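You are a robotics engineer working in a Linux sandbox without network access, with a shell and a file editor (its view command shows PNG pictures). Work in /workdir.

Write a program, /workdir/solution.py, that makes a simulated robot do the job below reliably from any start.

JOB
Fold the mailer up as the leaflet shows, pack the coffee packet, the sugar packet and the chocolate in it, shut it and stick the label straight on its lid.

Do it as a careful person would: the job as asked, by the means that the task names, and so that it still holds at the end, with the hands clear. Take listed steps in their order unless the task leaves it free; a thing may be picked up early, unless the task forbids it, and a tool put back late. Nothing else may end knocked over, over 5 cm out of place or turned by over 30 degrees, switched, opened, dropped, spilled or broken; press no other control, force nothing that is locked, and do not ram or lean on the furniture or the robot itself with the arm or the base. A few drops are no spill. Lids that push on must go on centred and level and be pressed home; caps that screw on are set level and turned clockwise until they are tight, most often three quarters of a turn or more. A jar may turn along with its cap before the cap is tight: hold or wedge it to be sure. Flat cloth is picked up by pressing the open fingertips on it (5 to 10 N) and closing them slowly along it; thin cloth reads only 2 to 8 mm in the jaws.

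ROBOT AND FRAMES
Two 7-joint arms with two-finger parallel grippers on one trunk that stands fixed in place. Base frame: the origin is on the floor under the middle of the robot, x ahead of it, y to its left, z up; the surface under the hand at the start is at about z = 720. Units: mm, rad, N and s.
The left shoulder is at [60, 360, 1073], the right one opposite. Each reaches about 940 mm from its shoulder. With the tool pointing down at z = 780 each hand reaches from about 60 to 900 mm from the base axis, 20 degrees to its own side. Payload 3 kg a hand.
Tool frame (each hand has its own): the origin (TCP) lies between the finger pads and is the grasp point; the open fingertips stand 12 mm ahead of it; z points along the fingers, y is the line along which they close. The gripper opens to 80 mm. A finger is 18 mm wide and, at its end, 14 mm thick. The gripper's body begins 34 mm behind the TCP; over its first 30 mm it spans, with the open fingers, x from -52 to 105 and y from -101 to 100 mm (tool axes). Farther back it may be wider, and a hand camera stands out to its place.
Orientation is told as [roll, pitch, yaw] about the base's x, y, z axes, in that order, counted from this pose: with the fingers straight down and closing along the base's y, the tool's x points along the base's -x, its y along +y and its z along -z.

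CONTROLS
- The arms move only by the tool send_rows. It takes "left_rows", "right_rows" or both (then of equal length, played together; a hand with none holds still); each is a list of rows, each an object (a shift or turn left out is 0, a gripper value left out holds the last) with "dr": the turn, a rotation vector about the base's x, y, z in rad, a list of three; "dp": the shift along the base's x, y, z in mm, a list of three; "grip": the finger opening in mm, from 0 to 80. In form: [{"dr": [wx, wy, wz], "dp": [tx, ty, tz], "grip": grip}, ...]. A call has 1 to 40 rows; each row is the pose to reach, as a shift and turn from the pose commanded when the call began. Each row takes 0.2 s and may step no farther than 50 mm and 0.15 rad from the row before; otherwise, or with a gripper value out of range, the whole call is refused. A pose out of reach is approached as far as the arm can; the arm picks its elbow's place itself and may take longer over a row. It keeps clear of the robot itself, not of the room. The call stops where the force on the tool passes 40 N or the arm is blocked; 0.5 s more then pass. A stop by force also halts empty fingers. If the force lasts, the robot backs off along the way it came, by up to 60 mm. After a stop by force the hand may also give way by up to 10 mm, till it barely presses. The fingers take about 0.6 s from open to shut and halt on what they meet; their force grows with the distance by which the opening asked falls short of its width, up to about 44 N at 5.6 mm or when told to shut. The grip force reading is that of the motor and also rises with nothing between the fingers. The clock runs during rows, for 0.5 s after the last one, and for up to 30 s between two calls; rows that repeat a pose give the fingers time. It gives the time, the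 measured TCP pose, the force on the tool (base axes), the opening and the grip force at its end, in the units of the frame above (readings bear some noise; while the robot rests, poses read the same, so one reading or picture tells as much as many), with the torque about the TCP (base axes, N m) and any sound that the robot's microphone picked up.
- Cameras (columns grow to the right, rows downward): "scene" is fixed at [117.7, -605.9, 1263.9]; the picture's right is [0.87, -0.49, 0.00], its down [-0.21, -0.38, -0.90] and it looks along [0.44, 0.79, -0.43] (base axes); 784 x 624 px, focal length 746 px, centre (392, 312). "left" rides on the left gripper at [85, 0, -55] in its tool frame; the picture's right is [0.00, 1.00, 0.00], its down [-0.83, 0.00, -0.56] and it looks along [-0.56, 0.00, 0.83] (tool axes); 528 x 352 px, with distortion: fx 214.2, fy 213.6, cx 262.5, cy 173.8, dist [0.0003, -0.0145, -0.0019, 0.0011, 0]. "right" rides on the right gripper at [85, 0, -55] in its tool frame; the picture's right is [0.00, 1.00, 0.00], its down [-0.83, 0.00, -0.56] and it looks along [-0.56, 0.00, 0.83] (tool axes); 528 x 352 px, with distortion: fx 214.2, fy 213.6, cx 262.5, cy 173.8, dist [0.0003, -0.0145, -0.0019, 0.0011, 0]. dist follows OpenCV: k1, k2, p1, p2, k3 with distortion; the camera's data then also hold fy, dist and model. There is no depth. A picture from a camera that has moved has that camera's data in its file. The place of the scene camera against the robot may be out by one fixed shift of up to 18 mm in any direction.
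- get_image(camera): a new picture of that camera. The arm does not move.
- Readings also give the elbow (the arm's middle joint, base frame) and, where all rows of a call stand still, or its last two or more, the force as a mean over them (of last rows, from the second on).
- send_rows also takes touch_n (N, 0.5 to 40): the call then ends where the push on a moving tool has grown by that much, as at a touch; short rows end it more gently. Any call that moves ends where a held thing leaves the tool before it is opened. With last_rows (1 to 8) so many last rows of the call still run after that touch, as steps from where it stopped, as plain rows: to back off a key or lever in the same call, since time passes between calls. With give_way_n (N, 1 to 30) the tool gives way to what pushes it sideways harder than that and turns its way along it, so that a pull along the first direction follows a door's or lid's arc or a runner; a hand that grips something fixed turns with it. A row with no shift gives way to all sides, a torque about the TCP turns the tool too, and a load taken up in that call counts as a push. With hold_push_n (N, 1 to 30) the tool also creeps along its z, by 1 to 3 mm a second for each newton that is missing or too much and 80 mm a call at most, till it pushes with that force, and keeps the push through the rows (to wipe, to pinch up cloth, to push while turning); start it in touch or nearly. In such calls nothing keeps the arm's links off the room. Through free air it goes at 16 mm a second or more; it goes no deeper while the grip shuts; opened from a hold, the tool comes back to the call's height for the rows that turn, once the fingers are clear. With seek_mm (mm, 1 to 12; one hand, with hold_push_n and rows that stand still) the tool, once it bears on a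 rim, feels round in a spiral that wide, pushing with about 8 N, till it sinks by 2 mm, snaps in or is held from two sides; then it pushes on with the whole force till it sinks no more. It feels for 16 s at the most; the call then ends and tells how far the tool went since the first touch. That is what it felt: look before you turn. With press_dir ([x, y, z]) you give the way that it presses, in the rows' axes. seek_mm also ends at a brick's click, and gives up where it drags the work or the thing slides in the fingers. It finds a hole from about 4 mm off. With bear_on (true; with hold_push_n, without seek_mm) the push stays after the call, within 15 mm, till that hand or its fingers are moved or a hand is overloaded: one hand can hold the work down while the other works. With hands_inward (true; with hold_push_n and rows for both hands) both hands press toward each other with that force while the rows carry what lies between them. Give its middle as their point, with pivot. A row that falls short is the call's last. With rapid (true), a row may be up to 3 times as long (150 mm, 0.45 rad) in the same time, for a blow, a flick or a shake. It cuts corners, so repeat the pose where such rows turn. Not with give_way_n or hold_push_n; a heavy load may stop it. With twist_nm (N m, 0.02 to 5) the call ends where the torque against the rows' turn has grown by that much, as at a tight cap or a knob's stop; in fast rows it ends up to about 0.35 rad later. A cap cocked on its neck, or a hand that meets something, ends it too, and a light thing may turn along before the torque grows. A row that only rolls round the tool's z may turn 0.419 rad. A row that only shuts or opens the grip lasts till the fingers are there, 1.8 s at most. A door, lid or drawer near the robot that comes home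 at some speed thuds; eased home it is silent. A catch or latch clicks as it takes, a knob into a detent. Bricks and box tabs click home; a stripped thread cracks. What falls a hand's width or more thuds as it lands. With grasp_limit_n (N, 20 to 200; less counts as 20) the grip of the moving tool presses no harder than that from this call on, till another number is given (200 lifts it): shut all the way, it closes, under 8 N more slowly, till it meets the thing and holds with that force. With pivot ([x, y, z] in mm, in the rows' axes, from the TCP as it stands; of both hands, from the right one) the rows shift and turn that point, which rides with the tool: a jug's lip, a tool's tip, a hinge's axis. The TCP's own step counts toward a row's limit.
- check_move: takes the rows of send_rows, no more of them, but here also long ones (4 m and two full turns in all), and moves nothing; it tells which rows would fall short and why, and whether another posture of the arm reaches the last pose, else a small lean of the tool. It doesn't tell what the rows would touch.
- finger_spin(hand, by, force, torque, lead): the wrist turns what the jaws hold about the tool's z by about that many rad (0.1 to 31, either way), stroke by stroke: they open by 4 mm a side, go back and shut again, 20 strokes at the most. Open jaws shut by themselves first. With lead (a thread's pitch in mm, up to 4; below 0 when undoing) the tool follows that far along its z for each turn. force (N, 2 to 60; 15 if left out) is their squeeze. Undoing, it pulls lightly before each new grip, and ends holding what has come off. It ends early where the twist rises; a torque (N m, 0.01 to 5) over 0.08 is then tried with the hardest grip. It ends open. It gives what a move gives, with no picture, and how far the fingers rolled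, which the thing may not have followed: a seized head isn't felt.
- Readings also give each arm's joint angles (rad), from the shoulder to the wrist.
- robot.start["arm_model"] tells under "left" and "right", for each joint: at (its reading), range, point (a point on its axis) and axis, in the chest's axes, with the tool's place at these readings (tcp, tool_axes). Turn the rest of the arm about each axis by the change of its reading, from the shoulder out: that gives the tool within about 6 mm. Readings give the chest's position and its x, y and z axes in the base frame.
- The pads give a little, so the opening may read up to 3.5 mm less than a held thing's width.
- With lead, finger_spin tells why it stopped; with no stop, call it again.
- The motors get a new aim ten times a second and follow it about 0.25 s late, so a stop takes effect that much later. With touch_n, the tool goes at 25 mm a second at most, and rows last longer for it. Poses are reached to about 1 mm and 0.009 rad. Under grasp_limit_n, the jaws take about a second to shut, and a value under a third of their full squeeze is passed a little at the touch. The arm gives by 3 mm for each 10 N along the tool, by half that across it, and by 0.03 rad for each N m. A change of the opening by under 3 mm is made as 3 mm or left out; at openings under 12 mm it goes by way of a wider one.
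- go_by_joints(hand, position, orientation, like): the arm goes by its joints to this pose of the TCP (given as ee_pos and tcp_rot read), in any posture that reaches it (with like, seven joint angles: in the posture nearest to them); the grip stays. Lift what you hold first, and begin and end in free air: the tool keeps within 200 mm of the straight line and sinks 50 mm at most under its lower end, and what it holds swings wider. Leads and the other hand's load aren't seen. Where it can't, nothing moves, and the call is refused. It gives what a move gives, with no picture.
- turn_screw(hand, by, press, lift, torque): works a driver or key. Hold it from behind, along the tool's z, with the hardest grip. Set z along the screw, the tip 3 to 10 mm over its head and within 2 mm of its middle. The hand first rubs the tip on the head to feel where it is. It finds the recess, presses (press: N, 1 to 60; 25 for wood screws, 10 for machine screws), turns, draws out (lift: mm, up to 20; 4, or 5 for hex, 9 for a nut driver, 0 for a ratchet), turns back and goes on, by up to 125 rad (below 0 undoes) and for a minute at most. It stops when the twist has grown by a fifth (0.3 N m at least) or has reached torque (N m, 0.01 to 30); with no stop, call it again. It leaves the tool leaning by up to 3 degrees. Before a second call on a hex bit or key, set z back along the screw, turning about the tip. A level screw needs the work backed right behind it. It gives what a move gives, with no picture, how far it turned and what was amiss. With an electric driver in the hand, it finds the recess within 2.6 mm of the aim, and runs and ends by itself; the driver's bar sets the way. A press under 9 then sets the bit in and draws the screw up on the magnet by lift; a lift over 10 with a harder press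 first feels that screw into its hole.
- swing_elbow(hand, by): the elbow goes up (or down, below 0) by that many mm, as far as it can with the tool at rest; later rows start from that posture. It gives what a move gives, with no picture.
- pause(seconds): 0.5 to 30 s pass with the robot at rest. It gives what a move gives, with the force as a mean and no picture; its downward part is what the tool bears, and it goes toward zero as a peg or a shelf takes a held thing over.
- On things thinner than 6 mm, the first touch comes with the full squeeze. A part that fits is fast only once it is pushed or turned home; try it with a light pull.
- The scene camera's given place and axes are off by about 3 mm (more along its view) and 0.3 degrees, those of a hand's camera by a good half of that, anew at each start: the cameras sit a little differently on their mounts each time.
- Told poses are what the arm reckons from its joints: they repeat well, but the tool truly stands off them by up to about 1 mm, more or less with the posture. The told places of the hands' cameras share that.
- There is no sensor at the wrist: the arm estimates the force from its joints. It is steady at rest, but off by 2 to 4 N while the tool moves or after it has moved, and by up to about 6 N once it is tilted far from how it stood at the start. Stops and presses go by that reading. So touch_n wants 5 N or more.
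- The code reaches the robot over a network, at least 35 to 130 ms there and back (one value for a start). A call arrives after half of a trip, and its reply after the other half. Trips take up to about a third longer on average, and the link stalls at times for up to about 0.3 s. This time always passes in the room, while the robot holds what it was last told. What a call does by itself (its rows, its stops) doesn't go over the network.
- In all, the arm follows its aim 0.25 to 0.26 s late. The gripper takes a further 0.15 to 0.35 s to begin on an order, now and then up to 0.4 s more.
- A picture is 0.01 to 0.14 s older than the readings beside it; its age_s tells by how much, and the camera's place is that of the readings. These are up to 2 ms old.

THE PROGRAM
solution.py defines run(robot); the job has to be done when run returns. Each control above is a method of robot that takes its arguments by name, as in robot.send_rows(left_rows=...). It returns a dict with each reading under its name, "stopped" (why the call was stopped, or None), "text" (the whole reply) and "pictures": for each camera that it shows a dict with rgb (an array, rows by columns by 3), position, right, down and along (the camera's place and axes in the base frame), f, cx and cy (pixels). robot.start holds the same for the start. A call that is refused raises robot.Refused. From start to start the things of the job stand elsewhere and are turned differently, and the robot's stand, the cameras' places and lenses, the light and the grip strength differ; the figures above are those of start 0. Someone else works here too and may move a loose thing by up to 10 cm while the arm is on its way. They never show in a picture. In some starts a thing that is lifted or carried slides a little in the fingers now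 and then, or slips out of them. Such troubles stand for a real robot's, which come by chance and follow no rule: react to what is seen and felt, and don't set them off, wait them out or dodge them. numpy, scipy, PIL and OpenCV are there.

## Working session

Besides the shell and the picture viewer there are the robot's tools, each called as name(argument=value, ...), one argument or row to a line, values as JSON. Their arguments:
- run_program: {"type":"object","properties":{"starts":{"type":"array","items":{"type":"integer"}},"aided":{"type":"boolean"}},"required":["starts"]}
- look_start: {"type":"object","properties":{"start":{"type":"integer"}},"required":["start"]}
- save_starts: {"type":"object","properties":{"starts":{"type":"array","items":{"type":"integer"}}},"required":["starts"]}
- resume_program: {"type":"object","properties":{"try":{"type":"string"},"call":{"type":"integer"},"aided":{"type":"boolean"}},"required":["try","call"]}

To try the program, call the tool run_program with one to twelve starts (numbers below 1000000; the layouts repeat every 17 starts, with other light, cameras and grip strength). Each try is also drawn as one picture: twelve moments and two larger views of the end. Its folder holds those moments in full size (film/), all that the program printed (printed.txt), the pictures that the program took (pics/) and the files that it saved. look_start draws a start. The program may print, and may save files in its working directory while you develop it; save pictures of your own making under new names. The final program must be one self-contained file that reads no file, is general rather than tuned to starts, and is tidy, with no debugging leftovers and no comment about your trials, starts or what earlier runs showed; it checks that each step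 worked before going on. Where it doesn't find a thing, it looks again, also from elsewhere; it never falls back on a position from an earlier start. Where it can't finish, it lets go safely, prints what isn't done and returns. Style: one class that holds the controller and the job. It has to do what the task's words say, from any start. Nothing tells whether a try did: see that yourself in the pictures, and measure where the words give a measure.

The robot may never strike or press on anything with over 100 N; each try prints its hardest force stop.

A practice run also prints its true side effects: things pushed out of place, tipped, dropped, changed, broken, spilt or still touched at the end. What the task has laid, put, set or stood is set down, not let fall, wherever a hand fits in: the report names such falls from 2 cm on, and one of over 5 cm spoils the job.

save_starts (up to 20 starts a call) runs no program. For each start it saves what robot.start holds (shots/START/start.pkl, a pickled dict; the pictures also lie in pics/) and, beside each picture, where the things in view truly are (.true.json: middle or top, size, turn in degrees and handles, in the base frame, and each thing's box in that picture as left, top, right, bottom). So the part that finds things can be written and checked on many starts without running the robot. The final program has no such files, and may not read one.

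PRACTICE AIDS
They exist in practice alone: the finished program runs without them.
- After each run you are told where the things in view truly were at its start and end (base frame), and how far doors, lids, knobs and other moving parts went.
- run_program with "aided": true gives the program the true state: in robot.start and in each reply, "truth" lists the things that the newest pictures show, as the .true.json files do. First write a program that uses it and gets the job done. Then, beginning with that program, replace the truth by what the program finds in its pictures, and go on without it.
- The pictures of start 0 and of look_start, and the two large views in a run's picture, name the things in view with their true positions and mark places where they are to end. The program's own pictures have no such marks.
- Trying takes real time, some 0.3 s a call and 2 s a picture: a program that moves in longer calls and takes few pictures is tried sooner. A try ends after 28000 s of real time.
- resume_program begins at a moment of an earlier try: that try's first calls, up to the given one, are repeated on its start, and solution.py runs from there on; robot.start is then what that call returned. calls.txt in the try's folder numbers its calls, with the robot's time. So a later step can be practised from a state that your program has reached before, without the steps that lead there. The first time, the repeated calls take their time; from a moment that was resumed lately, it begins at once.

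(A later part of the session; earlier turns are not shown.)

```bash
cd /workdir/fin; sed -n 420,749p d_job.py
```

```text
        start = self.shape['back'] - self.shape['base'] + 0.7 * self.shape['lid'] + 15
        self.move('left', shifted(before_lid(start), 20, 0, 55), before_lid(start))
        self.withdraw('left', *sweep(before_lid, start, 18, 4), upright(150, 250, 300, 0, 0))

    def blank_is_tipped(self):
        tipped = self.shape['back'] - 16
        self.shape.update({'left back ear': -2, 'right back ear': -5})
        self.look({'base': (tipped, 25), 'back': (tipped, 25), 'lift': (1, 3), 'lid': (0, 8)})
        return self.shape['base'] > 45

    def raise_front_wall(self):
        hand = 'right' if self.place[1] > 0 else 'left'
        self.hold(hand, self.ear_room(OTHER[hand]))

    def front_wall_stands(self):
        if self.holder:
            self.look({'back': (72, 25), **self.near(8, 'lid', 'left wing', 'left back ear', 'right back ear')})
        else:
            self.look({**self.near(90, 'base'), **self.near(25, 'back'), 'front': (30, 50), 'lift': (1, 3)})
        return self.holder is not None

    # ------------------------------------------------------------ ears

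    def prepare(self, hand, work):
        """Let the other hand hold the mailer where this one has room, and look at it."""
        self.hold(OTHER[hand], work)
        self.look({**self.near(12, 'back'), **self.near(6, 'lid', f'{hand} wing', f'{hand} back ear', f'{hand} front ear')})

    def turn_wing_back(self, hand):
        """Bend a wing out of the way of the work in front of it."""
        self.prepare(hand, self.ear_room(hand))
        back, wing = self.shape['back'], min(0, self.shape[f'{hand} wing'])
        pose = on_wing(back, wing, 80)
        self.approach(hand, shifted(backed(pose, 60), 40, 0, 20), backed(pose, 60), pose)
        self.grip(hand, 5)
        self.move(hand, *sweep(lambda b: on_wing(b, wing), back, 86, 4), *sweep(lambda w: on_wing(86, w), wing, -100))
        self.wait(8)
        self.move(hand, *sweep(lambda w: on_wing(86, w), -100, -56))
        self.grip(hand, 40)
        clear = backed(on_wing(86, -56, 40), 60)
        self.withdraw(hand, clear, shifted(clear, 80, -60, 30))

    def wing_is_back(self, hand):
        self.look({'back': (80, 20), 'lid': (0, 8), f'{hand} wing': (-40, 50), **self.near(8, f'{hand} back ear')})
        return self.shape[f'{hand} wing'] < -35

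    def fold_ears(self, hand):
        """Push the back ear and the front ear well past square, so that they spring back to about square."""
        for name, behind in ((f'{hand} back ear', lambda ear: behind_back_ear(ear, self.shape['back'])),
                             (f'{hand} front ear', behind_front_ear)):
            if self.shape[name] < EAR_ANGLE:
                first = self.shape[name] - 16
                near = backed(behind(first), 65)
                self.approach(hand, shifted(near, 0, 60, 90), near, behind(first))
                self.move(hand, *sweep(behind, first, 145))
                self.wait(10)
                self.move(hand, *sweep(behind, 145, 68), shifted(behind(68), 40, -10, 90))
        self.withdraw(hand)

    def ears_are_folded(self, hand):
        ears = {f'{hand} back ear': (60, 70), f'{hand} front ear': (60, 70)}
        self.look({'back': (76, 18), 'lid': (0, 6), **ears})
        return min(self.shape[name] for name in ears) > EAR_ANGLE

    # ------------------------------------------------------------ side walls

    def raise_flap(self, hand):
        """Tilt the mailer back so that the flat side flap comes down on the fingers, and crease the flap."""
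        holder = OTHER[hand]
        self.prepare(hand, self.flap_room(hand))
        lift = max(-2, self.pose(holder)[0][2] - TABLE - on_front_wall()[0][2])
        self.move(holder, *sweep(lambda tilt: on_front_wall(tilt, lift=lift), 0, 30, 4.5))
        pose = beside_flap(lift)
        self.approach(hand, shifted(pose, 50, 0, 120), shifted(pose, 30, 0, 60), shifted(pose, 24, 0, 3))
        self.move(hand, pose, step=15)
        self.move(holder, *sweep(lambda tilt: on_front_wall(tilt, lift=lift + 1), 30, 0, 4.5))
        self.bear(holder, 15)
        self.move(hand, *sweep(under_flap, 24, 98, 6))
        self.wait(3)
        self.withdraw(hand, *sweep(under_flap, 98, 35, 6), shifted(under_flap(35), 60, 0, 25), shifted(under_flap(35), 70, 0, 150))

    def flap_is_up(self, hand):
        self.look({f'{hand} outer wall': (36, 40), f'{hand} wall top': (4, 8), f'{hand} inner wall': (2, 6),
                   **self.near(15, 'back'), **self.near(6, 'lid', f'{hand} back ear', f'{hand} front ear')})
        return self.shape[f'{hand} outer wall'] > 28

    def stand_back_wall_up(self, hand):
        first = self.shape['back'] - 12
        self.withdraw(hand, shifted(behind_tuck(first), 200, 0, 50), behind_tuck(first), *sweep(behind_tuck, first, 88, 4),
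                      *[behind_tuck(88)] * 2, *sweep(behind_tuck, 88, 72, 6), shifted(behind_tuck(72), 0, 0, 50),
                      shifted(behind_tuck(72), 220, -80, 50))

    def back_wall_is_square(self, hand):
        self.look({'back': (82, 14), 'lid': (0, 6), **self.near(8, f'{hand} outer wall', f'{hand} back ear')})
        return self.shape['back'] > 83

    def roll_side_wall(self, hand):
        """Roll the flap over the ears, pinch it flat and press it down until its tabs click."""
        first = self.shape[f'{hand} outer wall'] - 11
        self.approach(hand, shifted(under_flap(first), 70, 0, 150), shifted(under_flap(first), 60, 0, 20), under_flap(first))
        self.move(hand, *sweep(under_flap, first, 88, 6))
        self.move(hand, from_side(118, 115, 50, 0, 0), *sweep(over_side_wall, 0, 60, 5),
                  *sweep(lambda pitch: astride_side_wall(110.5, 62, pitch, 54), 52, 90, 5.5),
                  *sweep(lambda z: astride_side_wall(110.5, z, 90, np.interp(z, (36, 62), (42, 54))), 62, 36, 4))
        self.loaded.add(hand)
        for _ in range(3):
            self.move(hand, *[astride_side_wall(110, 36, pitch, 28) for pitch in (92, 94, 96)], grasp_limit_n=200)
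            self.move(hand, *[astride_side_wall(109.5, 36, 96, 18, 0)] * 5)
            for pitch in (90, 84, 80):
                self.move(hand, *[astride_side_wall(109.5, 36, pitch, max(10, self.width(hand) - 2), 0)] * 2)
                if self.width(hand) < 12:
                    break
            if self.width(hand) < 12:
                break
            self.grip(hand, 28)
        for z in (36, 33, 30, 28, 26, 24):
            self.move(hand, *[opened(astride_side_wall(109.3, z, 90, 10), None)] * 2, grasp_limit_n=20)
            if 'click' in self.state['text'] or self.support(hand) > 27:
                break
        eased = opened(astride_side_wall(109.3, 35, 90, 10), None)
        self.move(hand, eased, eased)
        self.release(hand, shifted(eased, 100, 0, 110))

    def side_wall_is_locked(self, hand):
        self.shape.update({f'{hand} wall top': 80, f'{hand} inner wall': 99, f'{hand} back ear': 90, f'{hand} front ear': 90})
        self.look({'back': (88, 6), 'lid': (0, 6), f'{hand} outer wall': (80, 30)})
        return self.shape[f'{hand} outer wall'] > 84

    def fold_side_walls(self):
        for hand in ('right', 'left'):
            self.attempt(self.raise_flap, self.flap_is_up, hand)
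            if self.shape['back'] < 85:
                self.attempt(self.stand_back_wall_up, self.back_wall_is_square, hand)
            self.attempt(self.roll_side_wall, self.side_wall_is_locked, hand)
            self.shape[f'{hand} outer wall'] = 90

    def leave_open_box(self):
        """Put the box in front of both arms and let go of it."""
        work = footprint(self.shape)
        self.hold(self.holder, work, self.best_place(work, [(470, y, -90) for y in range(-100, 101, 10)], (470, 0, -90)))
        self.release(self.holder, shifted(on_front_wall(opening=50), 150, 0, 130))
        self.look(self.near(6, 'back', 'lid', 'left wing', 'right wing'))

    # ------------------------------------------------------------ packing

    def pack(self, name):
        (_, width, height), (x, lean) = SIZES[name], PACKETS[name]
        reach = TIP + height - 8.5  # from the TCP down to the packet's underside

        def gripping(middle, yaw, up=70, opening=80):
            along = turn(wrapped(yaw - 163, 180) * Z + 163 * Z) @ X
            return middle + 8 * along + (reach - height + up) * Z, pointing(-Z, along), opening
        found = self.home_in('left', name, gripping)
        self.travel('left', *[gripping(*found, 22, width + 12)] * 3)
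        self.travel('left', gripping(*found, 0, width + 12), step=5, touch_n=8)
        self.seize('left', name, width - 6, width + 4, force=20)
        self.carrier = 'left'
        self.travel('left', gripping(*found, 110, None))
        z = 8 + reach * cos(lean) + width / 2 * sin(abs(lean)) if lean else 43.5
        pose = np.array([x + reach * sin(lean), -4, z]), leaning(lean, 0, -90), None
        self.move('left', (np.array([310, -20, 140]), pose[1], None))
        self.look(self.near(6, 'back', 'lid'), ['right'])
        self.move('left', shifted(pose, 0, -8, 125 - z), shifted(pose, 0, 0, 50))
        self.move('left', pose, step=5, touch_n=8)
        self.grip('left', width + 5)
        self.carrier = None
        self.move('left', opened(shifted(pose, 0, -8, 125 - z), width + 5))

    def is_packed(self, name):
        self.move('left', upright(0, -25, 160, -90))
        picture = self.picture('left')
        self.move('left', upright(310, -20, 170, -90))
        inside = placed(box_points([(-96, 96), (-65, 65), (22, 22)], 3), on_table(self.place))
        share = sample(likeness(picture, name), project(picture, inside)[None]).mean()
        return share * 192 * 130 > 0.3 * SIZES[name][0] * SIZES[name][1]

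    # ------------------------------------------------------------ shutting

    def fold_wing(self, hand):
        self.steady(OTHER[hand])
        first = self.shape[f'{hand} wing'] - 13
        start = behind_wing(first)
        self.approach(hand, shifted(start, 110, -60, 110), shifted(start, 20, 10, 70), start)
        self.move(hand, *sweep(behind_wing, first, 148))
        self.wait(10)
        self.withdraw(hand, *sweep(behind_wing, 148, 65), shifted(behind_wing(65), 60, -30, 70))

    def wing_is_in(self, hand):
        self.look({f'{hand} wing': (30, 90), 'back': (90, 4), 'lid': (0, 10)})
        return self.shape[f'{hand} wing'] > 78

    def fold_tuck(self):
        self.steady('left')
        lid, first = self.shape['lid'] + self.shape['back'] - 90, max(0, self.shape['tuck'])
        pose = on_tuck(first, lid, 50)
        self.approach('right', shifted(backed(pose, 60), 160, -60, 0), backed(pose, 60), pose)
        self.seize('right', 'tuck flap', 0.8, 7)
        self.move('right', *sweep(lambda tuck: on_tuck(tuck, np.interp(tuck, (first, 100), (lid, -10))), first, 114, 7))
        self.wait(8)
        self.move('right', *sweep(lambda tuck: on_tuck(tuck, np.interp(tuck, (70, 114), (0, -10))), 114, 70, 7))
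        self.grip('right', 40)
        self.move('right', backed(on_tuck(70, 0, 40), 55))
        self.let_go_of_side_wall()

    def tuck_is_bent(self):
        self.look({'tuck': (45, 55), 'back': (90, 4), 'lid': (0, 12)}, ['left'])
        return self.shape['tuck'] > 50

    def swing_lid_down(self):
        """Take the lid by the tuck's crease, bend the tuck in and lead it down behind the front wall."""
        lid, tuck = self.shape['lid'] + self.shape['back'] - 90, self.shape['tuck']
        bending = [(0, tuck - 8, 48, -25, 20), (6, 95, 42, -25, 8), (10, 112, 38, -28, 0)]
        pressing = [(0, 68, 23, 46), (4, 70, 10, 80), (10, 88, 0, 80)]
        start = astride_tuck(lid, *blend(bending, 0))
        self.move('right', backed(start, 50))
        self.move('right', start, step=15)
        self.move('right', *[astride_tuck(lid, *blend(bending, k)) for k in range(11)],
                  *sweep(lambda angle: astride_tuck(angle, 112, 38, np.interp(angle, (0, 68), (-28, -45))), lid, 68, 4),
                  *[on_lid(*blend(pressing, k)) for k in range(11)])

    def close_lid(self):
        if self.shape['lid'] < 45:
            self.swing_lid_down()
        else:
            self.move('right', shifted(on_lid(88), 0, 0, 120), shifted(on_lid(self.shape['lid']), 0, 0, 10))
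        self.move('right', on_lid(92), step=1, touch_n=10)
        self.wait(8)
        self.move('right', shifted(on_lid(90), 0, 0, 30), step=10)
        self.withdraw('right', shifted(on_lid(90), 0, 0, 120))

    def lid_is_shut(self):
        self.shape.update({'back': 90, 'tuck': 90, 'left wing': 90, 'right wing': 90})
        self.look({'lid': (80, 14)})
        return self.shape['lid'] > 86

    def shut(self):
        self.withdraw('left')
        self.look(self.near(8, 'back', 'lid', 'left wing', 'right wing'))
        for hand in HANDS:
            self.attempt(self.fold_wing, self.wing_is_in, hand)
        self.attempt(self.fold_tuck, self.tuck_is_bent)
        self.attempt(self.close_lid, self.lid_is_shut)

    # ------------------------------------------------------------ labelling

    def peel_label(self):
        """Take the label by the end that stands out from the feeder and peel it off."""
        def at_label(middle, yaw, ahead=-70, up=90, opening=80):
            axes = turn(wrapped(yaw + 90, 180) * Z - 90 * Z)
            return middle + axes @ (0, ahead, up), axes @ LABEL_AXES, opening
        found = self.home_in('right', 'label', at_label)
        self.travel('right', *[at_label(*found, -88, 9, 30)] * 3)
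        self.travel('right', at_label(*found, -48, 9, 30), step=10)
        self.grip('right', 0, grasp_limit_n=200)
        self.travel('right', *[at_label(*found, ahead, up, 0) for ahead, up in ((-46, 27), (-38, 52), (-23, 82), (-23, 122))], step=5)

    def lay_label(self):
        """Set the label's far end on the lid, lower the rest and slide the jaws off it."""
        self.peel_label()
        self.look({}, ['left'])
        self.move('right', holding_label(52, up=50))
        self.move('right', holding_label(52, up=8), step=10)
        self.move('right', holding_label(52, up=-2), holding_label(40, 96), holding_label(28, 95), holding_label(16, 95),
                  holding_label(8, 94.5), step=4)
        loose = opened(shifted(holding_label(8, 94.5), *7 * LABEL_AXES[:, 1] * np.sign(LABEL_AXES[2, 1])), 14)
        self.move('right', *[loose] * 6)
        self.move('right', shifted(loose, 0, -30, 0), step=2)
        self.withdraw('right', shifted(loose, 0, -50, 80))

    def label_on_lid(self):
        """The label's X, Y and skew on the lid, if it lies there."""
        fits = [fit_block(picture, 'label', SIZES['label'], LID) for picture in self.look({})]
        axes, origin = on_table(self.place)
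        found = [(*((middle - origin) @ axes)[:2], wrapped(yaw - self.place[2], 180)) for clarity, middle, yaw in fits if clarity > 0.3]
        found = [place for place in found if abs(place[0]) < 100 and abs(place[1]) < 60]
        return tuple(np.mean(found, 0)) if found else None

    def stick_label(self):
        """Lay the label on the lid and dab it down from its far end to its near end."""
        self.attempt(self.lay_label, self.label_on_lid)
        x, y, skew = self.label_on_lid()
        for along in (45, 15, -15, -45):
            pose = upright(x, y + along, LID + 2 + TIP, -90, 36)
            self.move('right', shifted(pose, 0, 0, 40), shifted(pose, 0, 0, 8))
            self.move('right', shifted(pose, 0, 0, -4), step=2, touch_n=6)
            self.move('right', shifted(pose, 0, 0, 15))
        self.withdraw('right', shifted(pose, 0, 0, 100))
        if abs(skew) > 8 or not self.lid_is_shut():
            raise RuntimeError('the label is askew or the lid has come up')

    # ------------------------------------------------------------ the job

    def raise_walls(self):
        self.attempt(self.tip_blank, self.blank_is_tipped)
        self.attempt(self.raise_front_wall, self.front_wall_stands)

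    def turn_ears_in(self):
        for hand in (OTHER[self.holder], self.holder):
            self.attempt(self.turn_wing_back, self.wing_is_back, hand)
            self.attempt(self.fold_ears, self.ears_are_folded, hand)

    def steps(self):
        """(what it does, method, arguments) for each step in its order."""
        return [('find the things', self.survey),
                ('raise the back wall', self.attempt, self.raise_back_wall, self.back_wall_stands),
                ('raise the front wall', self.raise_walls),
                ('turn the ears in', self.turn_ears_in),
                ('fold the side walls', self.fold_side_walls),
                ('set the box down', self.leave_open_box),
                *[(f'pack the {name}', self.attempt, self.pack, self.is_packed, name) for name in PACKETS],
                ('shut the lid', self.shut),
                ('stick the label on', self.stick_label)]

    def run(self):
        steps = self.steps()
        for k, (_, method, *arguments) in enumerate(steps):
            try:
                method(*arguments)
            except (RuntimeError, self.robot.Refused) as error:
                self.let_go()
                print(f'Stopped: {error}. Not done: {", ".join(step[0] for step in steps[k:])}.')
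                return
        print('The mailer is folded, packed, shut and labelled.')

    def let_go(self):
        for hand in sorted(HANDS, key=lambda hand: hand == self.holder):
            try:
                self.back_off(hand)
            except (RuntimeError, self.robot.Refused) as error:
                print(f'The {hand} hand could not get clear: {error}.')
```

```bash
cd /workdir/fin; cat b_see.py; cat z_dev.py; cat mk.py; cat ../dev/x1.py; cat ../dev/moves.py
```

```text
# ---------------------------------------------------------------- pictures

def project(picture, points):
    """Pixel coordinates of base-frame points."""
    axes = np.transpose([picture['right'], picture['down'], picture['along']])
    x, y, depth = np.moveaxis((points - picture['position']) @ axes, -1, 0)
    x, y = x / np.maximum(depth, 1e-3), y / np.maximum(depth, 1e-3)
    k1, k2, p1, p2, k3 = picture['dist']
    r2 = np.minimum(x * x + y * y, 3)
    radial = 1 + r2 * (k1 + r2 * (k2 + r2 * k3))
    return np.stack([picture['f'] * (x * radial + 2 * p1 * x * y + p2 * (r2 + 2 * x * x)) + picture['cx'],
                     picture['fy'] * (y * radial + 2 * p2 * x * y + p1 * (r2 + 2 * y * y)) + picture['cy']], -1)


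def remounted(picture, error):
    """The picture with its camera shifted along and turned about its own axes."""
    axes = np.transpose([picture['right'], picture['down'], picture['along']])
    right, down, along = (axes @ turn(error[3:])).T
    return {**picture, 'position': picture['position'] + axes @ error[:3], 'right': right, 'down': down, 'along': along}


def sample(image, pixels):
    """Values of an image at a 2-D array of pixel coordinates; zero outside of it."""
    return cv2.remap(image, np.clip(pixels, -9, 9999).astype(np.float32), None, cv2.INTER_LINEAR)


def slopes(image, blur):
    """Gradients, scaled so that they tell the height of a step."""
    smooth = cv2.GaussianBlur(image, (0, 0), blur) * np.hypot(blur, 1) * 2.5
    return np.stack(np.gradient(smooth, axis=(1, 0)), -1)


def prepared(picture):
    """A hand camera's picture with its colours, edges and the part that the open fingers leave clear."""
    logs = np.log(picture['rgb'].astype(np.float32) + 10)
    v, u = np.indices(logs.shape[:2])
    across, down = np.abs(u - picture['cx']) / picture['f'], (v - picture['cy']) / picture['fy']
    clear = np.where(across > 0.3, down < 0.22, down < 0.62)
    clear[:3] = clear[:, :3] = clear[:, -3:] = False
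    warmth = cv2.GaussianBlur(logs[..., 1] - logs[..., 2], (0, 0), 1)
    edges = {blur: np.dstack([slopes(logs[..., 0] - logs[..., 2], blur), slopes(logs.mean(2), blur)]).astype(np.float32)
             for blur in (1, 3)}
    return {**picture, 'logs': logs, 'clear': clear.astype(np.float32), 'edges': edges,
            'brown': np.clip((warmth - 0.08) / 0.1, 0, 1) * clear.astype(np.float32)}


def top_view(picture, image, xs, ys, height=0):
    """An image of that picture as it lies on a level over the table, a row for each x."""
    grid = np.stack(np.meshgrid(xs, ys, [TABLE + height], indexing='ij'), -1)[:, :, 0]
    return sample(image, project(picture, grid))


# ---------------------------------------------------------------- seeing the table and the things on it

def rises(profiles, length=6):
    """By how much values grow at each place along the rows."""
    return cv2.filter2D(profiles, -1, np.repeat([[-1.0, 1.0]], length, 1) / length, borderType=cv2.BORDER_REPLICATE)


def front_edge(pictures):
    """x at which the floor's colour gives way to that of the wood."""
    xs, ys, steps = np.arange(150.0, 460), np.arange(-380.0, 381, 10), []
    for picture in pictures:
        warmth = top_view(picture, picture['logs'][..., 1] - picture['logs'][..., 2], xs, ys).T
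        clear = cv2.erode(top_view(picture, picture['clear'], xs, ys).T, np.ones((1, 15)))
        steps.append(np.clip(rises(warmth), 0, 0.5) * (clear > 0.99))
    return xs[np.argmax(np.vstack(steps).sum(0))] - 0.5


def right_end(picture, beyond):
    """y of the dark gap that parts the table from the higher counter on its right."""
    xs, ys = np.arange(400.0, 700, 10), np.arange(beyond, beyond - 300, -2.0)
    light = top_view(picture, picture['logs'].mean(2), xs, ys)
    falls = -np.median(rises(light), 0)
    return ys[np.argmax(falls > 0.6 * min(1, falls.max()))]


def likeness(picture, name):
    """0 to 1 for each pixel: how much it has the colour of that thing."""
    red, green, blue = np.moveaxis(picture['logs'], -1, 0)
    redness, warmth = red - green, green - blue
    return np.clip({'coffee packet': (redness - warmth) / 0.4, 'sugar packet': (warmth - 1.3 * np.abs(redness)) / 0.4,
                    'chocolate': (0.05 - redness) / 0.25, 'label': (np.exp(blue) - 110) / 90}[name], 0, 1)


def search_block(picture, name, size, level):
    """The place on a level where a rectangle of the thing's size and colour stands out most."""
    xs, ys = np.arange(250.0, 950, 3), np.arange(-650.0, 750, 3)
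    image = top_view(picture, likeness(picture, name) * picture['clear'], xs, ys, level + size[2])
    offsets = np.stack(np.meshgrid(*[np.arange(-84, 85, 3)] * 2, indexing='ij'), -1)
    best = -np.inf, None
    for yaw in range(0, 180, 6):
        beyond = np.max(np.abs(offsets @ turn(yaw * Z)[:2, :2]) - np.divide(size[:2], 2), -1)
        inside, around = beyond < 0, (beyond > 3) & (beyond < 16)
        scores = cv2.filter2D(image, -1, inside / inside.sum() - 1.5 * around / around.sum())
        i, j = np.unravel_index(np.argmax(scores), scores.shape)
        best = max(best, (scores[i, j], (xs[i], ys[j], yaw)))
    return np.array(best[1])


def fit_block(picture, name, size, level):
    """How clearly (0 to 1) a flat block that lies on a level shows, the middle of its top, and its yaw."""
    image = likeness(picture, name)
    rim, outward = along_outline(np.array([(-1, -1), (1, -1), (1, 1), (-1, 1)]) * size[:2] / 2, 3)

    def contrast(place, blur):
        frame = on_table(place)
        points, normals = placed(rim + level * Z, frame), outward @ frame[0].T
        points[:, 2] += size[2] * (np.sum(normals * (picture['position'] - points), 1) < 0)
        pixels = project(picture, points + np.multiply.outer(np.linspace(-blur, blur, 6), normals))
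        values = sample(image, pixels)
        return np.mean((values[:3] - values[3:]).mean(0) * sample(picture['clear'], pixels).min(0))
    place = search_block(picture, name, size, level)
    for blur in (8, 3):
        simplex = place + np.vstack([np.zeros(3), np.eye(3)]) * blur / 2
        place = minimize(lambda trial: -contrast(trial, blur), place, method='Nelder-Mead',
                         options={'initial_simplex': simplex, 'xatol': 0.05}).x
    return contrast(place, 3), np.array([*place[:2], TABLE + level + size[2]]), place[2]


# ---------------------------------------------------------------- seeing the mailer

def blank_raster():
    """The flat blank at a pixel a millimetre, each panel drawn with its number."""
    raster = np.zeros((800, 800), np.uint8)
    for number, (*_, outline) in enumerate(PANELS.values(), 1):
        cv2.fillPoly(raster, [np.round(outline + 400).astype(np.int32)], number)
    return raster


RASTER = blank_raster()
OUTLINES = {name: along_outline(outline, 7) for name, (*_, outline) in PANELS.items()}
PANEL_OF_POINT = np.concatenate([[name] * len(points) for name, (points, _) in OUTLINES.items()])


def mailer_edges(place, shape):
    """Base-frame points on the panels' outlines, with their outward directions and their panels' normals."""
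    axes, origin = on_table(place)
    parts = [(placed(OUTLINES[name][0], frame), OUTLINES[name][1] @ frame[0].T, np.tile(frame[0][:, 2], (len(OUTLINES[name][0]), 1)))
             for name, frame in panel_frames(shape).items()]
    points, outward, normals = (np.vstack(part) @ axes.T for part in zip(*parts))
    return points + origin, outward, normals


def edges_in_view(picture, place, shape):
    """Pixels of the outline points, their outward directions there, and how well each can be seen."""
    points, outward, normals = mailer_edges(place, shape)
    axes, origin = on_table(place)
    eye, beside = (picture['position'] - origin) @ axes, (points + 4 * outward - origin) @ axes
    weights = np.minimum(1, np.abs(np.sum(normals * (points - picture['position']), 1)) / 60)
    for number, (turned, shift) in enumerate(panel_frames(shape).values(), 1):
        start, ends = (eye - shift) @ turned, (beside - shift) @ turned
        reached = ends[:, 2] * np.sign(start[2]) < 1.5
        hits = start + (ends - start) * (start[2] / np.where(reached, start[2] - ends[:, 2] + 1e-9, 1))[:, None]
        u, v = np.clip(hits[:, :2] + 400.5, 0, 799).astype(int).T
        weights[reached & (RASTER[v, u] == number)] = 0
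    pixels = project(picture, points)
    along = project(picture, points + np.cross(normals, outward)) - pixels
    across = along[:, ::-1] * (1, -1) / (np.linalg.norm(along, axis=1, keepdims=True) + 1e-9)
    across *= np.sign(np.sum(across * (project(picture, points + outward) - pixels), 1, keepdims=True))
    thickness = project(picture, points + 1.5 * normals) - pixels
    pixels += thickness * np.sign(np.sum(thickness * across, 1, keepdims=True))
    return pixels, across, weights * np.minimum(1, 2 * np.linalg.norm(along, axis=1)) * sample(picture['clear'], pixels[None])[0]


def edge_strength(picture, pixels, across, blur):
    """0 to 1: how much the picture looks like the rim of card, which is paler in colour than the table."""
    steps = sample(picture['edges'][blur], pixels)
    colour, light = np.sum(steps[..., :2] * across, -1), np.sum(steps[..., 2:] * across, -1)
    strength = np.tanh(np.hypot(np.maximum(colour, 0) / 0.3, light / 0.7))
    return strength * sample(picture['brown'], pixels - (1.5 + blur) * across)


def agreement(pictures, place, shape, blur=1, slack=(-1, 0, 1)):
    """Edge strength at each outline point and the points' weights, a row for each picture."""
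    strengths, weights = [], []
    for picture in pictures:
        pixels, across, weight = edges_in_view(picture, place, shape)
        strengths.append(edge_strength(picture, pixels + np.multiply.outer(slack, across), across, blur).max(0))
        weights.append(weight)
    return np.array(strengths), np.array(weights)


def search_places(pictures, place, shape, reach, swing):
    """The place within `reach` mm and `swing` degrees whose outline meets most edges."""
    shifts = box_points([(-reach, reach)] * 2, 5)
    shifts = np.c_[shifts, np.zeros(len(shifts))]
    best = -np.inf, place
    for yaw in np.arange(-swing, swing + 1, 2):
        turned, scores = place + (0, 0, yaw), 0
        points = mailer_edges(turned, shape)[0]
        for picture in pictures:
            _, across, weights = edges_in_view(picture, turned, shape)
            seen = np.flatnonzero(weights > 0.3)[::2]
            if len(seen):
                scores += edge_strength(picture, project(picture, points[seen] + shifts[:, None]), across[seen], 3) @ weights[seen]
        if np.max(scores) > best[0]:
            best = np.max(scores), turned + shifts[np.argmax(scores)]
    return best[1]


def scan_crease(pictures, place, shape, name, expected, spread):
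    """The angle of a crease, within `spread` of the expected one, that explains most edges."""
    def score(angle):
        strengths, weights = agreement(pictures, place, {**shape, name: angle}, slack=(-2, -1, 0, 1, 2))
        return np.sum((strengths - 0.3) * weights) - 2 * ((angle - expected) / spread) ** 2
    return max(np.linspace(expected - spread, expected + spread, 2 * int(spread / 2) + 1), key=score)


def refine(scene, values, expected, spreads):
    """Adjust values, within their spreads of the expected ones, to pull the outline onto the nearest edges.

    `scene` turns the values into pictures, a place and a shape."""
    offsets = np.arange(-8, 8.1, 0.5)[:, None]

    def outline(values):
        pictures, place, shape = scene(values)
        points = mailer_edges(place, shape)[0]
        return np.array([project(picture, points) for picture in pictures])
    for reach in (4, 3, 3, 2, 2, 1.5, 1.5, 1.2, 1.2):
        pictures, place, shape = scene(values)
        motion = (np.array([outline(values + 0.01 * nudge) for nudge in np.eye(len(values))]) - outline(values)) / 0.01
        matrix, pull = np.diag(4 / spreads ** 2), 4 * (expected - values) / spreads ** 2
        for k, picture in enumerate(pictures):
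            pixels, across, weights = edges_in_view(picture, place, shape)
            profile = edge_strength(picture, pixels + offsets[..., None] * across, across, 1)
            peaks = (profile >= np.roll(profile, 1, 0)) & (profile > np.roll(profile, -1, 0))
            votes = peaks * profile ** 2 * np.exp(-(offsets / reach) ** 2 / 2)
            trust = 0.3 * weights * votes.sum(0) / (votes.sum(0) + 0.1)
            effects = np.sum(motion[:, k] * across, -1)
            matrix += effects * trust @ effects.T
            pull += effects * trust @ (np.sum(votes * offsets, 0) / (votes.sum(0) + 1e-9))
        values = values + np.linalg.solve(matrix, pull)
    return values


def mounting_errors(pictures, place):
    """How each hand's camera sits off its nominal place, from several pictures of the flat blank."""
    def errors(values):
        return dict(zip(HANDS, values[3:].reshape(2, 6)))

    def scene(values):
        return [remounted(picture, errors(values)[hand]) for hand, picture in pictures], values[:3], {}
    expected = np.r_[place, np.zeros(12)]
    return errors(refine(scene, expected, expected, np.r_[20, 20, 5, np.repeat([2, 0.25, 2, 0.25], 3)]))


def fit_mailer(pictures, place, shape, guess, reach, swing):
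    """Score, share of the visible outline that is met, place and shape of the best fit to the pictures."""
    expected = np.r_[place, [value for value, _ in guess.values()]]
    spreads = np.r_[reach, reach, swing, [spread for _, spread in guess.values()]]
    shape = {**shape, **dict(zip(guess, expected[3:]))}

    def scene(values):
        return pictures, values[:3], {**shape, **dict(zip(guess, values[3:]))}
    for limits in ((reach, swing), (5, 0)):
        place = search_places(pictures, place, shape, *limits)
        for name in guess:
            shape[name] = scan_crease(pictures, place, shape, name, *guess[name])
        _, place, shape = scene(refine(scene, np.r_[place, [shape[name] for name in guess]], expected, spreads))
    strengths, weights = agreement(pictures, place, shape)
    return np.sum((strengths - 0.3) * weights), np.sum((strengths > 0.35) * weights) / (np.sum(weights) + 20), place, shape


# ================================================================ development harness
import pickle, base64, traceback
np.set_printoptions(suppress=True, linewidth=220, precision=1)
TN = {n: 'mailer ' + {'front': 'front wall', 'back': 'back wall', 'tuck': 'tuck flap'}.get(n, n.replace('wing', 'lid wing')) for n in PANELS if n != 'base'}
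MID = {'front': ((0, -69), (0, -105.2)), 'back': ((0, 69), (0, 105.6)), 'lid': ((0, 142), (0, 209.4)), 'tuck': ((0, 276.6), (0, 309.8))}
for _h, _s in SIDE.items():
    for _n, _p, _c in (('front ear', (105, -106.3), None), ('back ear', (105, 106.3), None), ('wing', (96.7, 207.8), None), ('outer wall', (108.3, 0), (145, 0)), ('wall top', (181.2, 0), (184.8, 0)), ('inner wall', (188.1, 0), (224.1, 0))):
        MID[_h + ' ' + _n] = ((_s * _p[0], _p[1]), _c and (_s * _c[0], _c[1]))
def fit_truth(T, place, shape):
    from scipy.optimize import least_squares
    seen = {k: T[n]['now'] for k, n in TN.items() if n in T}
    free = [k for k in ['base', 'lift', 'back', 'lid', 'front'] + [h + n for h in HANDS for n in (' outer wall', ' wall top')] if k not in seen]
    if place is None: place = np.array([450., 0, -90])
    if len(seen) < 2: return None, seen, seen, 0
    x0 = np.r_[place, 0, [shape.get(k, 0) for k in free]]
    def res(x):
        F = panel_frames({**seen, **dict(zip(free, x[4:]))}); G = on_table(x[:3]); Rr = turn(x[3] * Y); r = []
        def w(p, f): return placed(placed((*p, 0), f) @ Rr.T, G)
        if 'mailer' in T: r += list(w((0, 0), F['base']) - T['mailer']['centre'] - 0.3 * Z)
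        for k in seen:
            t = T[TN[k]]; r += list(w(MID[k][0], F[k]) - t['pivot'] - 0.3 * Z)
            if MID[k][1]: r += list(w(MID[k][1], F[k]) - t['centre'] - 0.3 * Z)
            r += list(60 * (G[0] @ Rr @ F[k][0] @ np.cross(PANELS[k][2], Z) - t['axis']))
        return np.r_[r, (x - x0) * 0.003]
    f = least_squares(res, x0, max_nfev=40); sd = np.sqrt(np.diag(np.linalg.inv(f.jac.T @ f.jac)))
    known = {**seen, **{k: v for k, v, e in zip(free, f.x[4:], sd[4:]) if e < 2.5}}
    return f.x[:3], known, known, f.x[3]
SKIP = ('send', 'travel', 'move', 'approach', 'grip', 'wait', 'travel_both', 'withdraw', 'release', 'press', 'bear', 'seize'); STRICT = False
def short(n): return ''.join(w[0] for w in n.split()).upper() if ' ' in n else n
class Counting:
    def __init__(s, robot, calls, pics): s.r = robot; s.calls = calls; s.pics = pics; s.Refused = robot.Refused; s.start = robot.start
    def __getattr__(s, k):
        f = getattr(s.r, k)
        def g(**kw):
            out = f(**kw); s.calls += 1; return out
        return g
class Dev(MailerJob):
    KEEP = ('aim', 'loaded', 'place', 'shape', 'edge', 'obstacles', 'arms', 'true_shape', 'mounting', 'holder', 'carrier')
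    def __init__(s, robot, saved=None):
        super().__init__(Counting(robot, saved['calls'] if saved else 0, 0)); s.true_shape = {}; s.log = []; s.marks = {}; s.first = 0; s.tag = ''; s.T = {}; s.P = {}
        s.aided = 'truth' in robot.start; s.out = open('dev.txt', 'w')
        if saved:
            s.__dict__.update(saved['state']); s.first = saved['step']
    def say(s, *a, loud=False):
        print(*a, file=s.out, flush=True)
        if loud: print(*a)
    def shot(s, c):
        r = s.robot.get_image(camera=c); p = r['pictures'][c]
        if c != 'scene': s.P[c] = {**{k: v for k, v in p.items() if k != 'rgb'}, 'call': s.robot.calls, 'png': cv2.imencode('.png', p['rgb'])[1].tobytes()}
        for t in r.get('truth', ()): s.T[t['name']] = t
        return p
    def see(s, tag, *names, cams=('scene',)):
        s.T = {}; s.P = {}
        for c in cams: cv2.imwrite('see_%s_%s.png' % (tag, c), s.shot(c)['rgb'][:, :, ::-1])
        place, seen, _, roll = fit_truth(s.T, s.place, {**s.true_shape, **s.shape}); s.true_shape.update(seen)
        s.say(' see', tag, 'c%d' % s.robot.calls, place, 'roll%.0f' % roll, *['%s=%.0f' % (short(k), seen[k]) for k in names if k in seen], *[np.round(s.state[h + '_contact_force']).astype(int) for h in HANDS], loud=True)
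    def picture(s, h): return remounted(prepared(s.shot(h)), s.mounting[h])
    def record(s, kind, **kw):
        s.log.append(dict(kind=kind, tag=s.tag, poses={h: s.pose(h) for h in HANDS}, mounting=s.mounting, pics=s.P, T=s.T, call=s.robot.calls, **kw))
    def look(s, guess, hands=None):
        s.T = {}; s.P = {}; prior = s.place.copy(), dict(s.shape); name = traceback.extract_stack()[-2].name; pics = None
        try: pics = super().look(guess, hands); return pics
        finally:
            place, seen, roll = None, {}, 0
            if s.aided:
                s.shot('scene'); place, seen, _, roll = fit_truth(s.T, s.place, {**s.true_shape, **s.shape}); s.true_shape.update(seen)
            s.record('look', name=name, holder=s.holder, hands=list(s.P), guess=guess, place=prior[0], shape=prior[1], got=(s.place.copy(), dict(s.shape)), true_place=place, true_shape=dict(s.true_shape), seen=seen, roll=roll)
            st, w = agreement(pics, s.place, s.shape) if pics else (np.zeros(1), np.zeros(1)); q = np.sum((st > 0.35) * w) / (w.sum() + 20)
            err = s.place - place if place is not None else np.zeros(3); d = {k: s.shape[k] - seen.get(k, s.shape[k]) for k in guess}
            bad = np.any(np.abs(err) > (4, 4.5, 1.5)) or any(abs(v) > 9 for v in d.values()) or q < 0.55
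            s.say(' %s c%d' % (name[:14], s.robot.calls), s.place.round().astype(int), 'e%s' % err if s.aided else '', 'q%.2f' % q,
                  ' '.join('%s=%.0f' % (short(k), s.shape[k]) + ('(%.0f)' % seen[k] if abs(d[k]) > 2.5 else '') for k in guess if guess[k][1] > 10 or abs(d[k]) > 2.5), loud=bad)
    def find(s, name):
        s.T = {}; s.P = {}; m, yaw = super().find(name); s.record('thing', name=name, got=(m, yaw)); t = s.T.get(name)
        err = np.r_[m - t['centre'] - SIZES[name][2] / 2 * Z, wrapped(yaw - t['yaw'], 180)] if t else np.zeros(4)
        s.say(' find', name, m, 'e%s' % err, loud=np.abs(err).max() > 12); return m, yaw
    def label_on_lid(s):
        r = super().label_on_lid(); s.say(' label', r and np.array(r)); return r
    def survey(s):
        super().survey(); s.say(' edge', s.edge, 'end', s.obstacles[0][0][1] + 500, 'mount', *s.mounting.values())
    def attempt(s, step, check, *a):
        def loud_step(*a):
            try: step(*a)
            except RuntimeError as e:
                s.say('  TROUBLE c%d' % s.robot.calls, str(e)[:110], [(f.name, f.lineno) for f in traceback.extract_tb(e.__traceback__) if f.name not in SKIP][1:], loud=True)
                if STRICT: raise KeyError(str(e))
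                raise
        def loud_check(*a):
            r = check(*a)
            if not r:
                s.say('  CHECK c%d' % s.robot.calls, check.__name__, a, loud=True)
                if STRICT: raise KeyError('check')
            return r
        super().attempt(loud_step, loud_check, *a)
    def send(s, paths, **kw):
        for h, path in paths.items():
            prev = s.aim[h][0]; g = s.width(h)
            for p, R, gg in path:
                g = g if gg is None else gg; P = hand_points((p, R, g), 300); z = P[:, 2] - TABLE
                if z[:40].min() < 2 or (z[40:].min() < 2 and np.linalg.norm(p - prev) > 3.3 and not kw and h not in s.loaded and p[2] < prev[2]): raise RuntimeError('GUARD %s %s %.1f' % (h, p, z.min()))
                prev = p
        for h, path in paths.items():
            if abs(lean_and_yaw(path[-1][1], h)[3] - lean_and_yaw(s.aim[h][1], h)[3]) > 200: print('   SPIN', h)
        from scipy.spatial import cKDTree
        n = max(map(len, paths.values())); gap = 99
        for k in range(n):
            q = [opened(paths[h][min(k, len(paths[h]) - 1)] if h in paths else s.aim[h], s.width(h)) for h in HANDS]
            if np.linalg.norm(q[0][0] - q[1][0]) < 420: gap = min(gap, cKDTree(hand_points(q[0], 12)).query(hand_points(q[1], 12), distance_upper_bound=30)[0].min())
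        where = '%s:%d' % next((f.name, f.lineno) for f in traceback.extract_stack()[::-1] if f.name not in SKIP)
        if gap < 12: s.say('   HANDGAP %.0f' % gap, where, loud=gap < 4)
        try: super().send(paths, **kw)
        finally:
            s.log.append(dict(kind='move', where=where, call=s.robot.calls, hands=list(paths), place=None if s.place is None else s.place.copy(), **{k: v for k, v in s.state.items() if k not in ('pictures', 'truth', 'arm_model')}))
            for l in s.state['text'].split('\n'):
                if 'heard' in l: s.say('  ', l[:60], where, loud='click' not in l)
                if 'leant' in l: s.say('   LEANT c%d' % s.robot.calls, l[4:16], l[-5:], where, loud=True)
                if 'out of reach' in l: s.say('   SHORT', l[:5], l[l.find('can:') + 4:][:110], where, loud=True)
    def go(s, last=99):
        try:
            for k, (_, method, *a) in enumerate(s.steps()):
                if s.first <= k <= last:
                    s.marks[k] = dict(step=k, calls=s.robot.calls, state=pickle.loads(pickle.dumps({a: getattr(s, a) for a in s.KEEP})))
                    s.tag = k; s.say('#%d c%d' % (k, s.robot.calls)); method(*a)
            s.marks[min(last, k) + 1] = dict(step=min(last, k) + 1, calls=s.robot.calls, state={a: getattr(s, a) for a in s.KEEP}); s.say('DONE', loud=True)
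        except (RuntimeError, KeyError, s.robot.Refused) as e:
            s.say('FAIL #%s' % s.tag, str(e)[:150], [(f.name, f.lineno) for f in traceback.extract_tb(e.__traceback__) if f.name not in SKIP][1:], loud=True)
            s.T = {}; s.P = {}; [s.shot(c) for c in ('left', 'right', 'scene')]; s.record('fail')
            if not STRICT: s.let_go()
        finally:
            pickle.dump(s.log, open('log.pkl', 'wb')); pickle.dump(s.marks, open('marks.pkl', 'wb'))
#!/usr/bin/env python3
"""mk.py [last=N] [from=RUN:STEP] [x=extra.py]  builds the development solution.py"""
import sys,glob,pickle,base64,ast
o=dict(a.split('=') for a in sys.argv[1:])
src=''.join(open(f).read() for f in sorted(glob.glob('/workdir/fin/[a-y]_*.py')))
if 'final' in o:
    src+='\n\ndef run(robot):\n    MailerJob(robot).run()\n'
else:
    src+=open('/workdir/fin/z_dev.py').read(); saved='None'
    if 'from' in o:
        r,k=o['from'].split(':'); r,n=(r.split('s')+['*'])[:2]; d=glob.glob('/workdir/runs/%03d_start%s'%(int(r),n))[0]
        m=pickle.load(open(glob.glob(d+'/**/marks.pkl',recursive=True)[0],'rb'))[int(k)]
        saved='pickle.loads(base64.b64decode(%r))'%base64.b64encode(pickle.dumps(m)); print('resume',d.split('/')[-1],'call',m['calls'])
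    if 'strict' in o: src+='STRICT = True\n'
    if 'x' in o: src+=open(o['x']).read()
    src+='\ndef run(robot):\n    Dev(robot, %s).go(%s)\n'%(saved,o.get('last',99))
ast.parse(src); open('/workdir/solution.py','w').write(src)
def guw(self):
    N=('base','lift','back','lid','left wing','left back ear','front')
    self.place=np.array([397.,109,-89]); self.look({}); self.drag_to_edge(); self.see('drag',*N)
    start = under_wing(20)
    self.move('left', (np.array([260, 200, 200]), pointing((-0.8, 0, -0.6), -Y), 0), shifted(start, 70, 0, 90))
    self.move('right', upright(0, -138, 130, -90), upright(0, -138, 26, -90))
    self.move('right', upright(0, -138, 15 - 0.5 * (129 + self.edge - self.place[0]), -90), step=3)
    self.see('rock',*N)
    self.move('left', shifted(start, 60, 0, 10))
    self.move('left', start, step=15)
    self.move('right', upright(0, -138, 30, -90), step=3)
    self.move('right', upright(0, -138, 90, -90))
    self.see('rest',*N,cams=('scene','left'))
    self.press('right', 0, -14, leaning(0, -19, -90))
    self.see('press',*N,cams=('scene','left'))
    for a,b in ((20,40),(40,55),(55,70),(70,85),(85,100)):
        self.move('left', *sweep(under_wing, a, b, 5)); self.see('b%d'%b,*N,cams=('scene','left'))
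    raise KeyError('end')
MailerJob.get_under_wing=guw
import pickle,numpy as np,sys,glob
np.set_printoptions(suppress=True,precision=2,linewidth=220)
L=pickle.load(open(glob.glob('/workdir/runs/%03d_*%s/log.pkl'%(int(sys.argv[1].split(':')[0]),(sys.argv[1].split(':')+[''])[1]))[0],'rb'))
a,b=int(sys.argv[2]),int(sys.argv[3]); mode=sys.argv[4] if len(sys.argv)>4 else 'q'
for e in L:
    if e['kind']=='move' and a<=e['call']<=b:
        o=''
        for h in e['hands']:
            if mode=='q': o+=' %s %s q%s'%(h[0],np.array(e[h+'_ee_pos']).round().astype(int),np.array(e[h+'_joint angles']).round(1))
            else: o+=' %s %s F%s w%.0f'%(h[0],np.array(e[h+'_ee_pos']).round().astype(int),np.array(e[h+'_contact_force']).round().astype(int),e[h+'_gripper_width'])
        print(e['call'],e['where'][:12]+e['where'][e['where'].index(':'):],o,(e['stopped'] or '')[:20])
```

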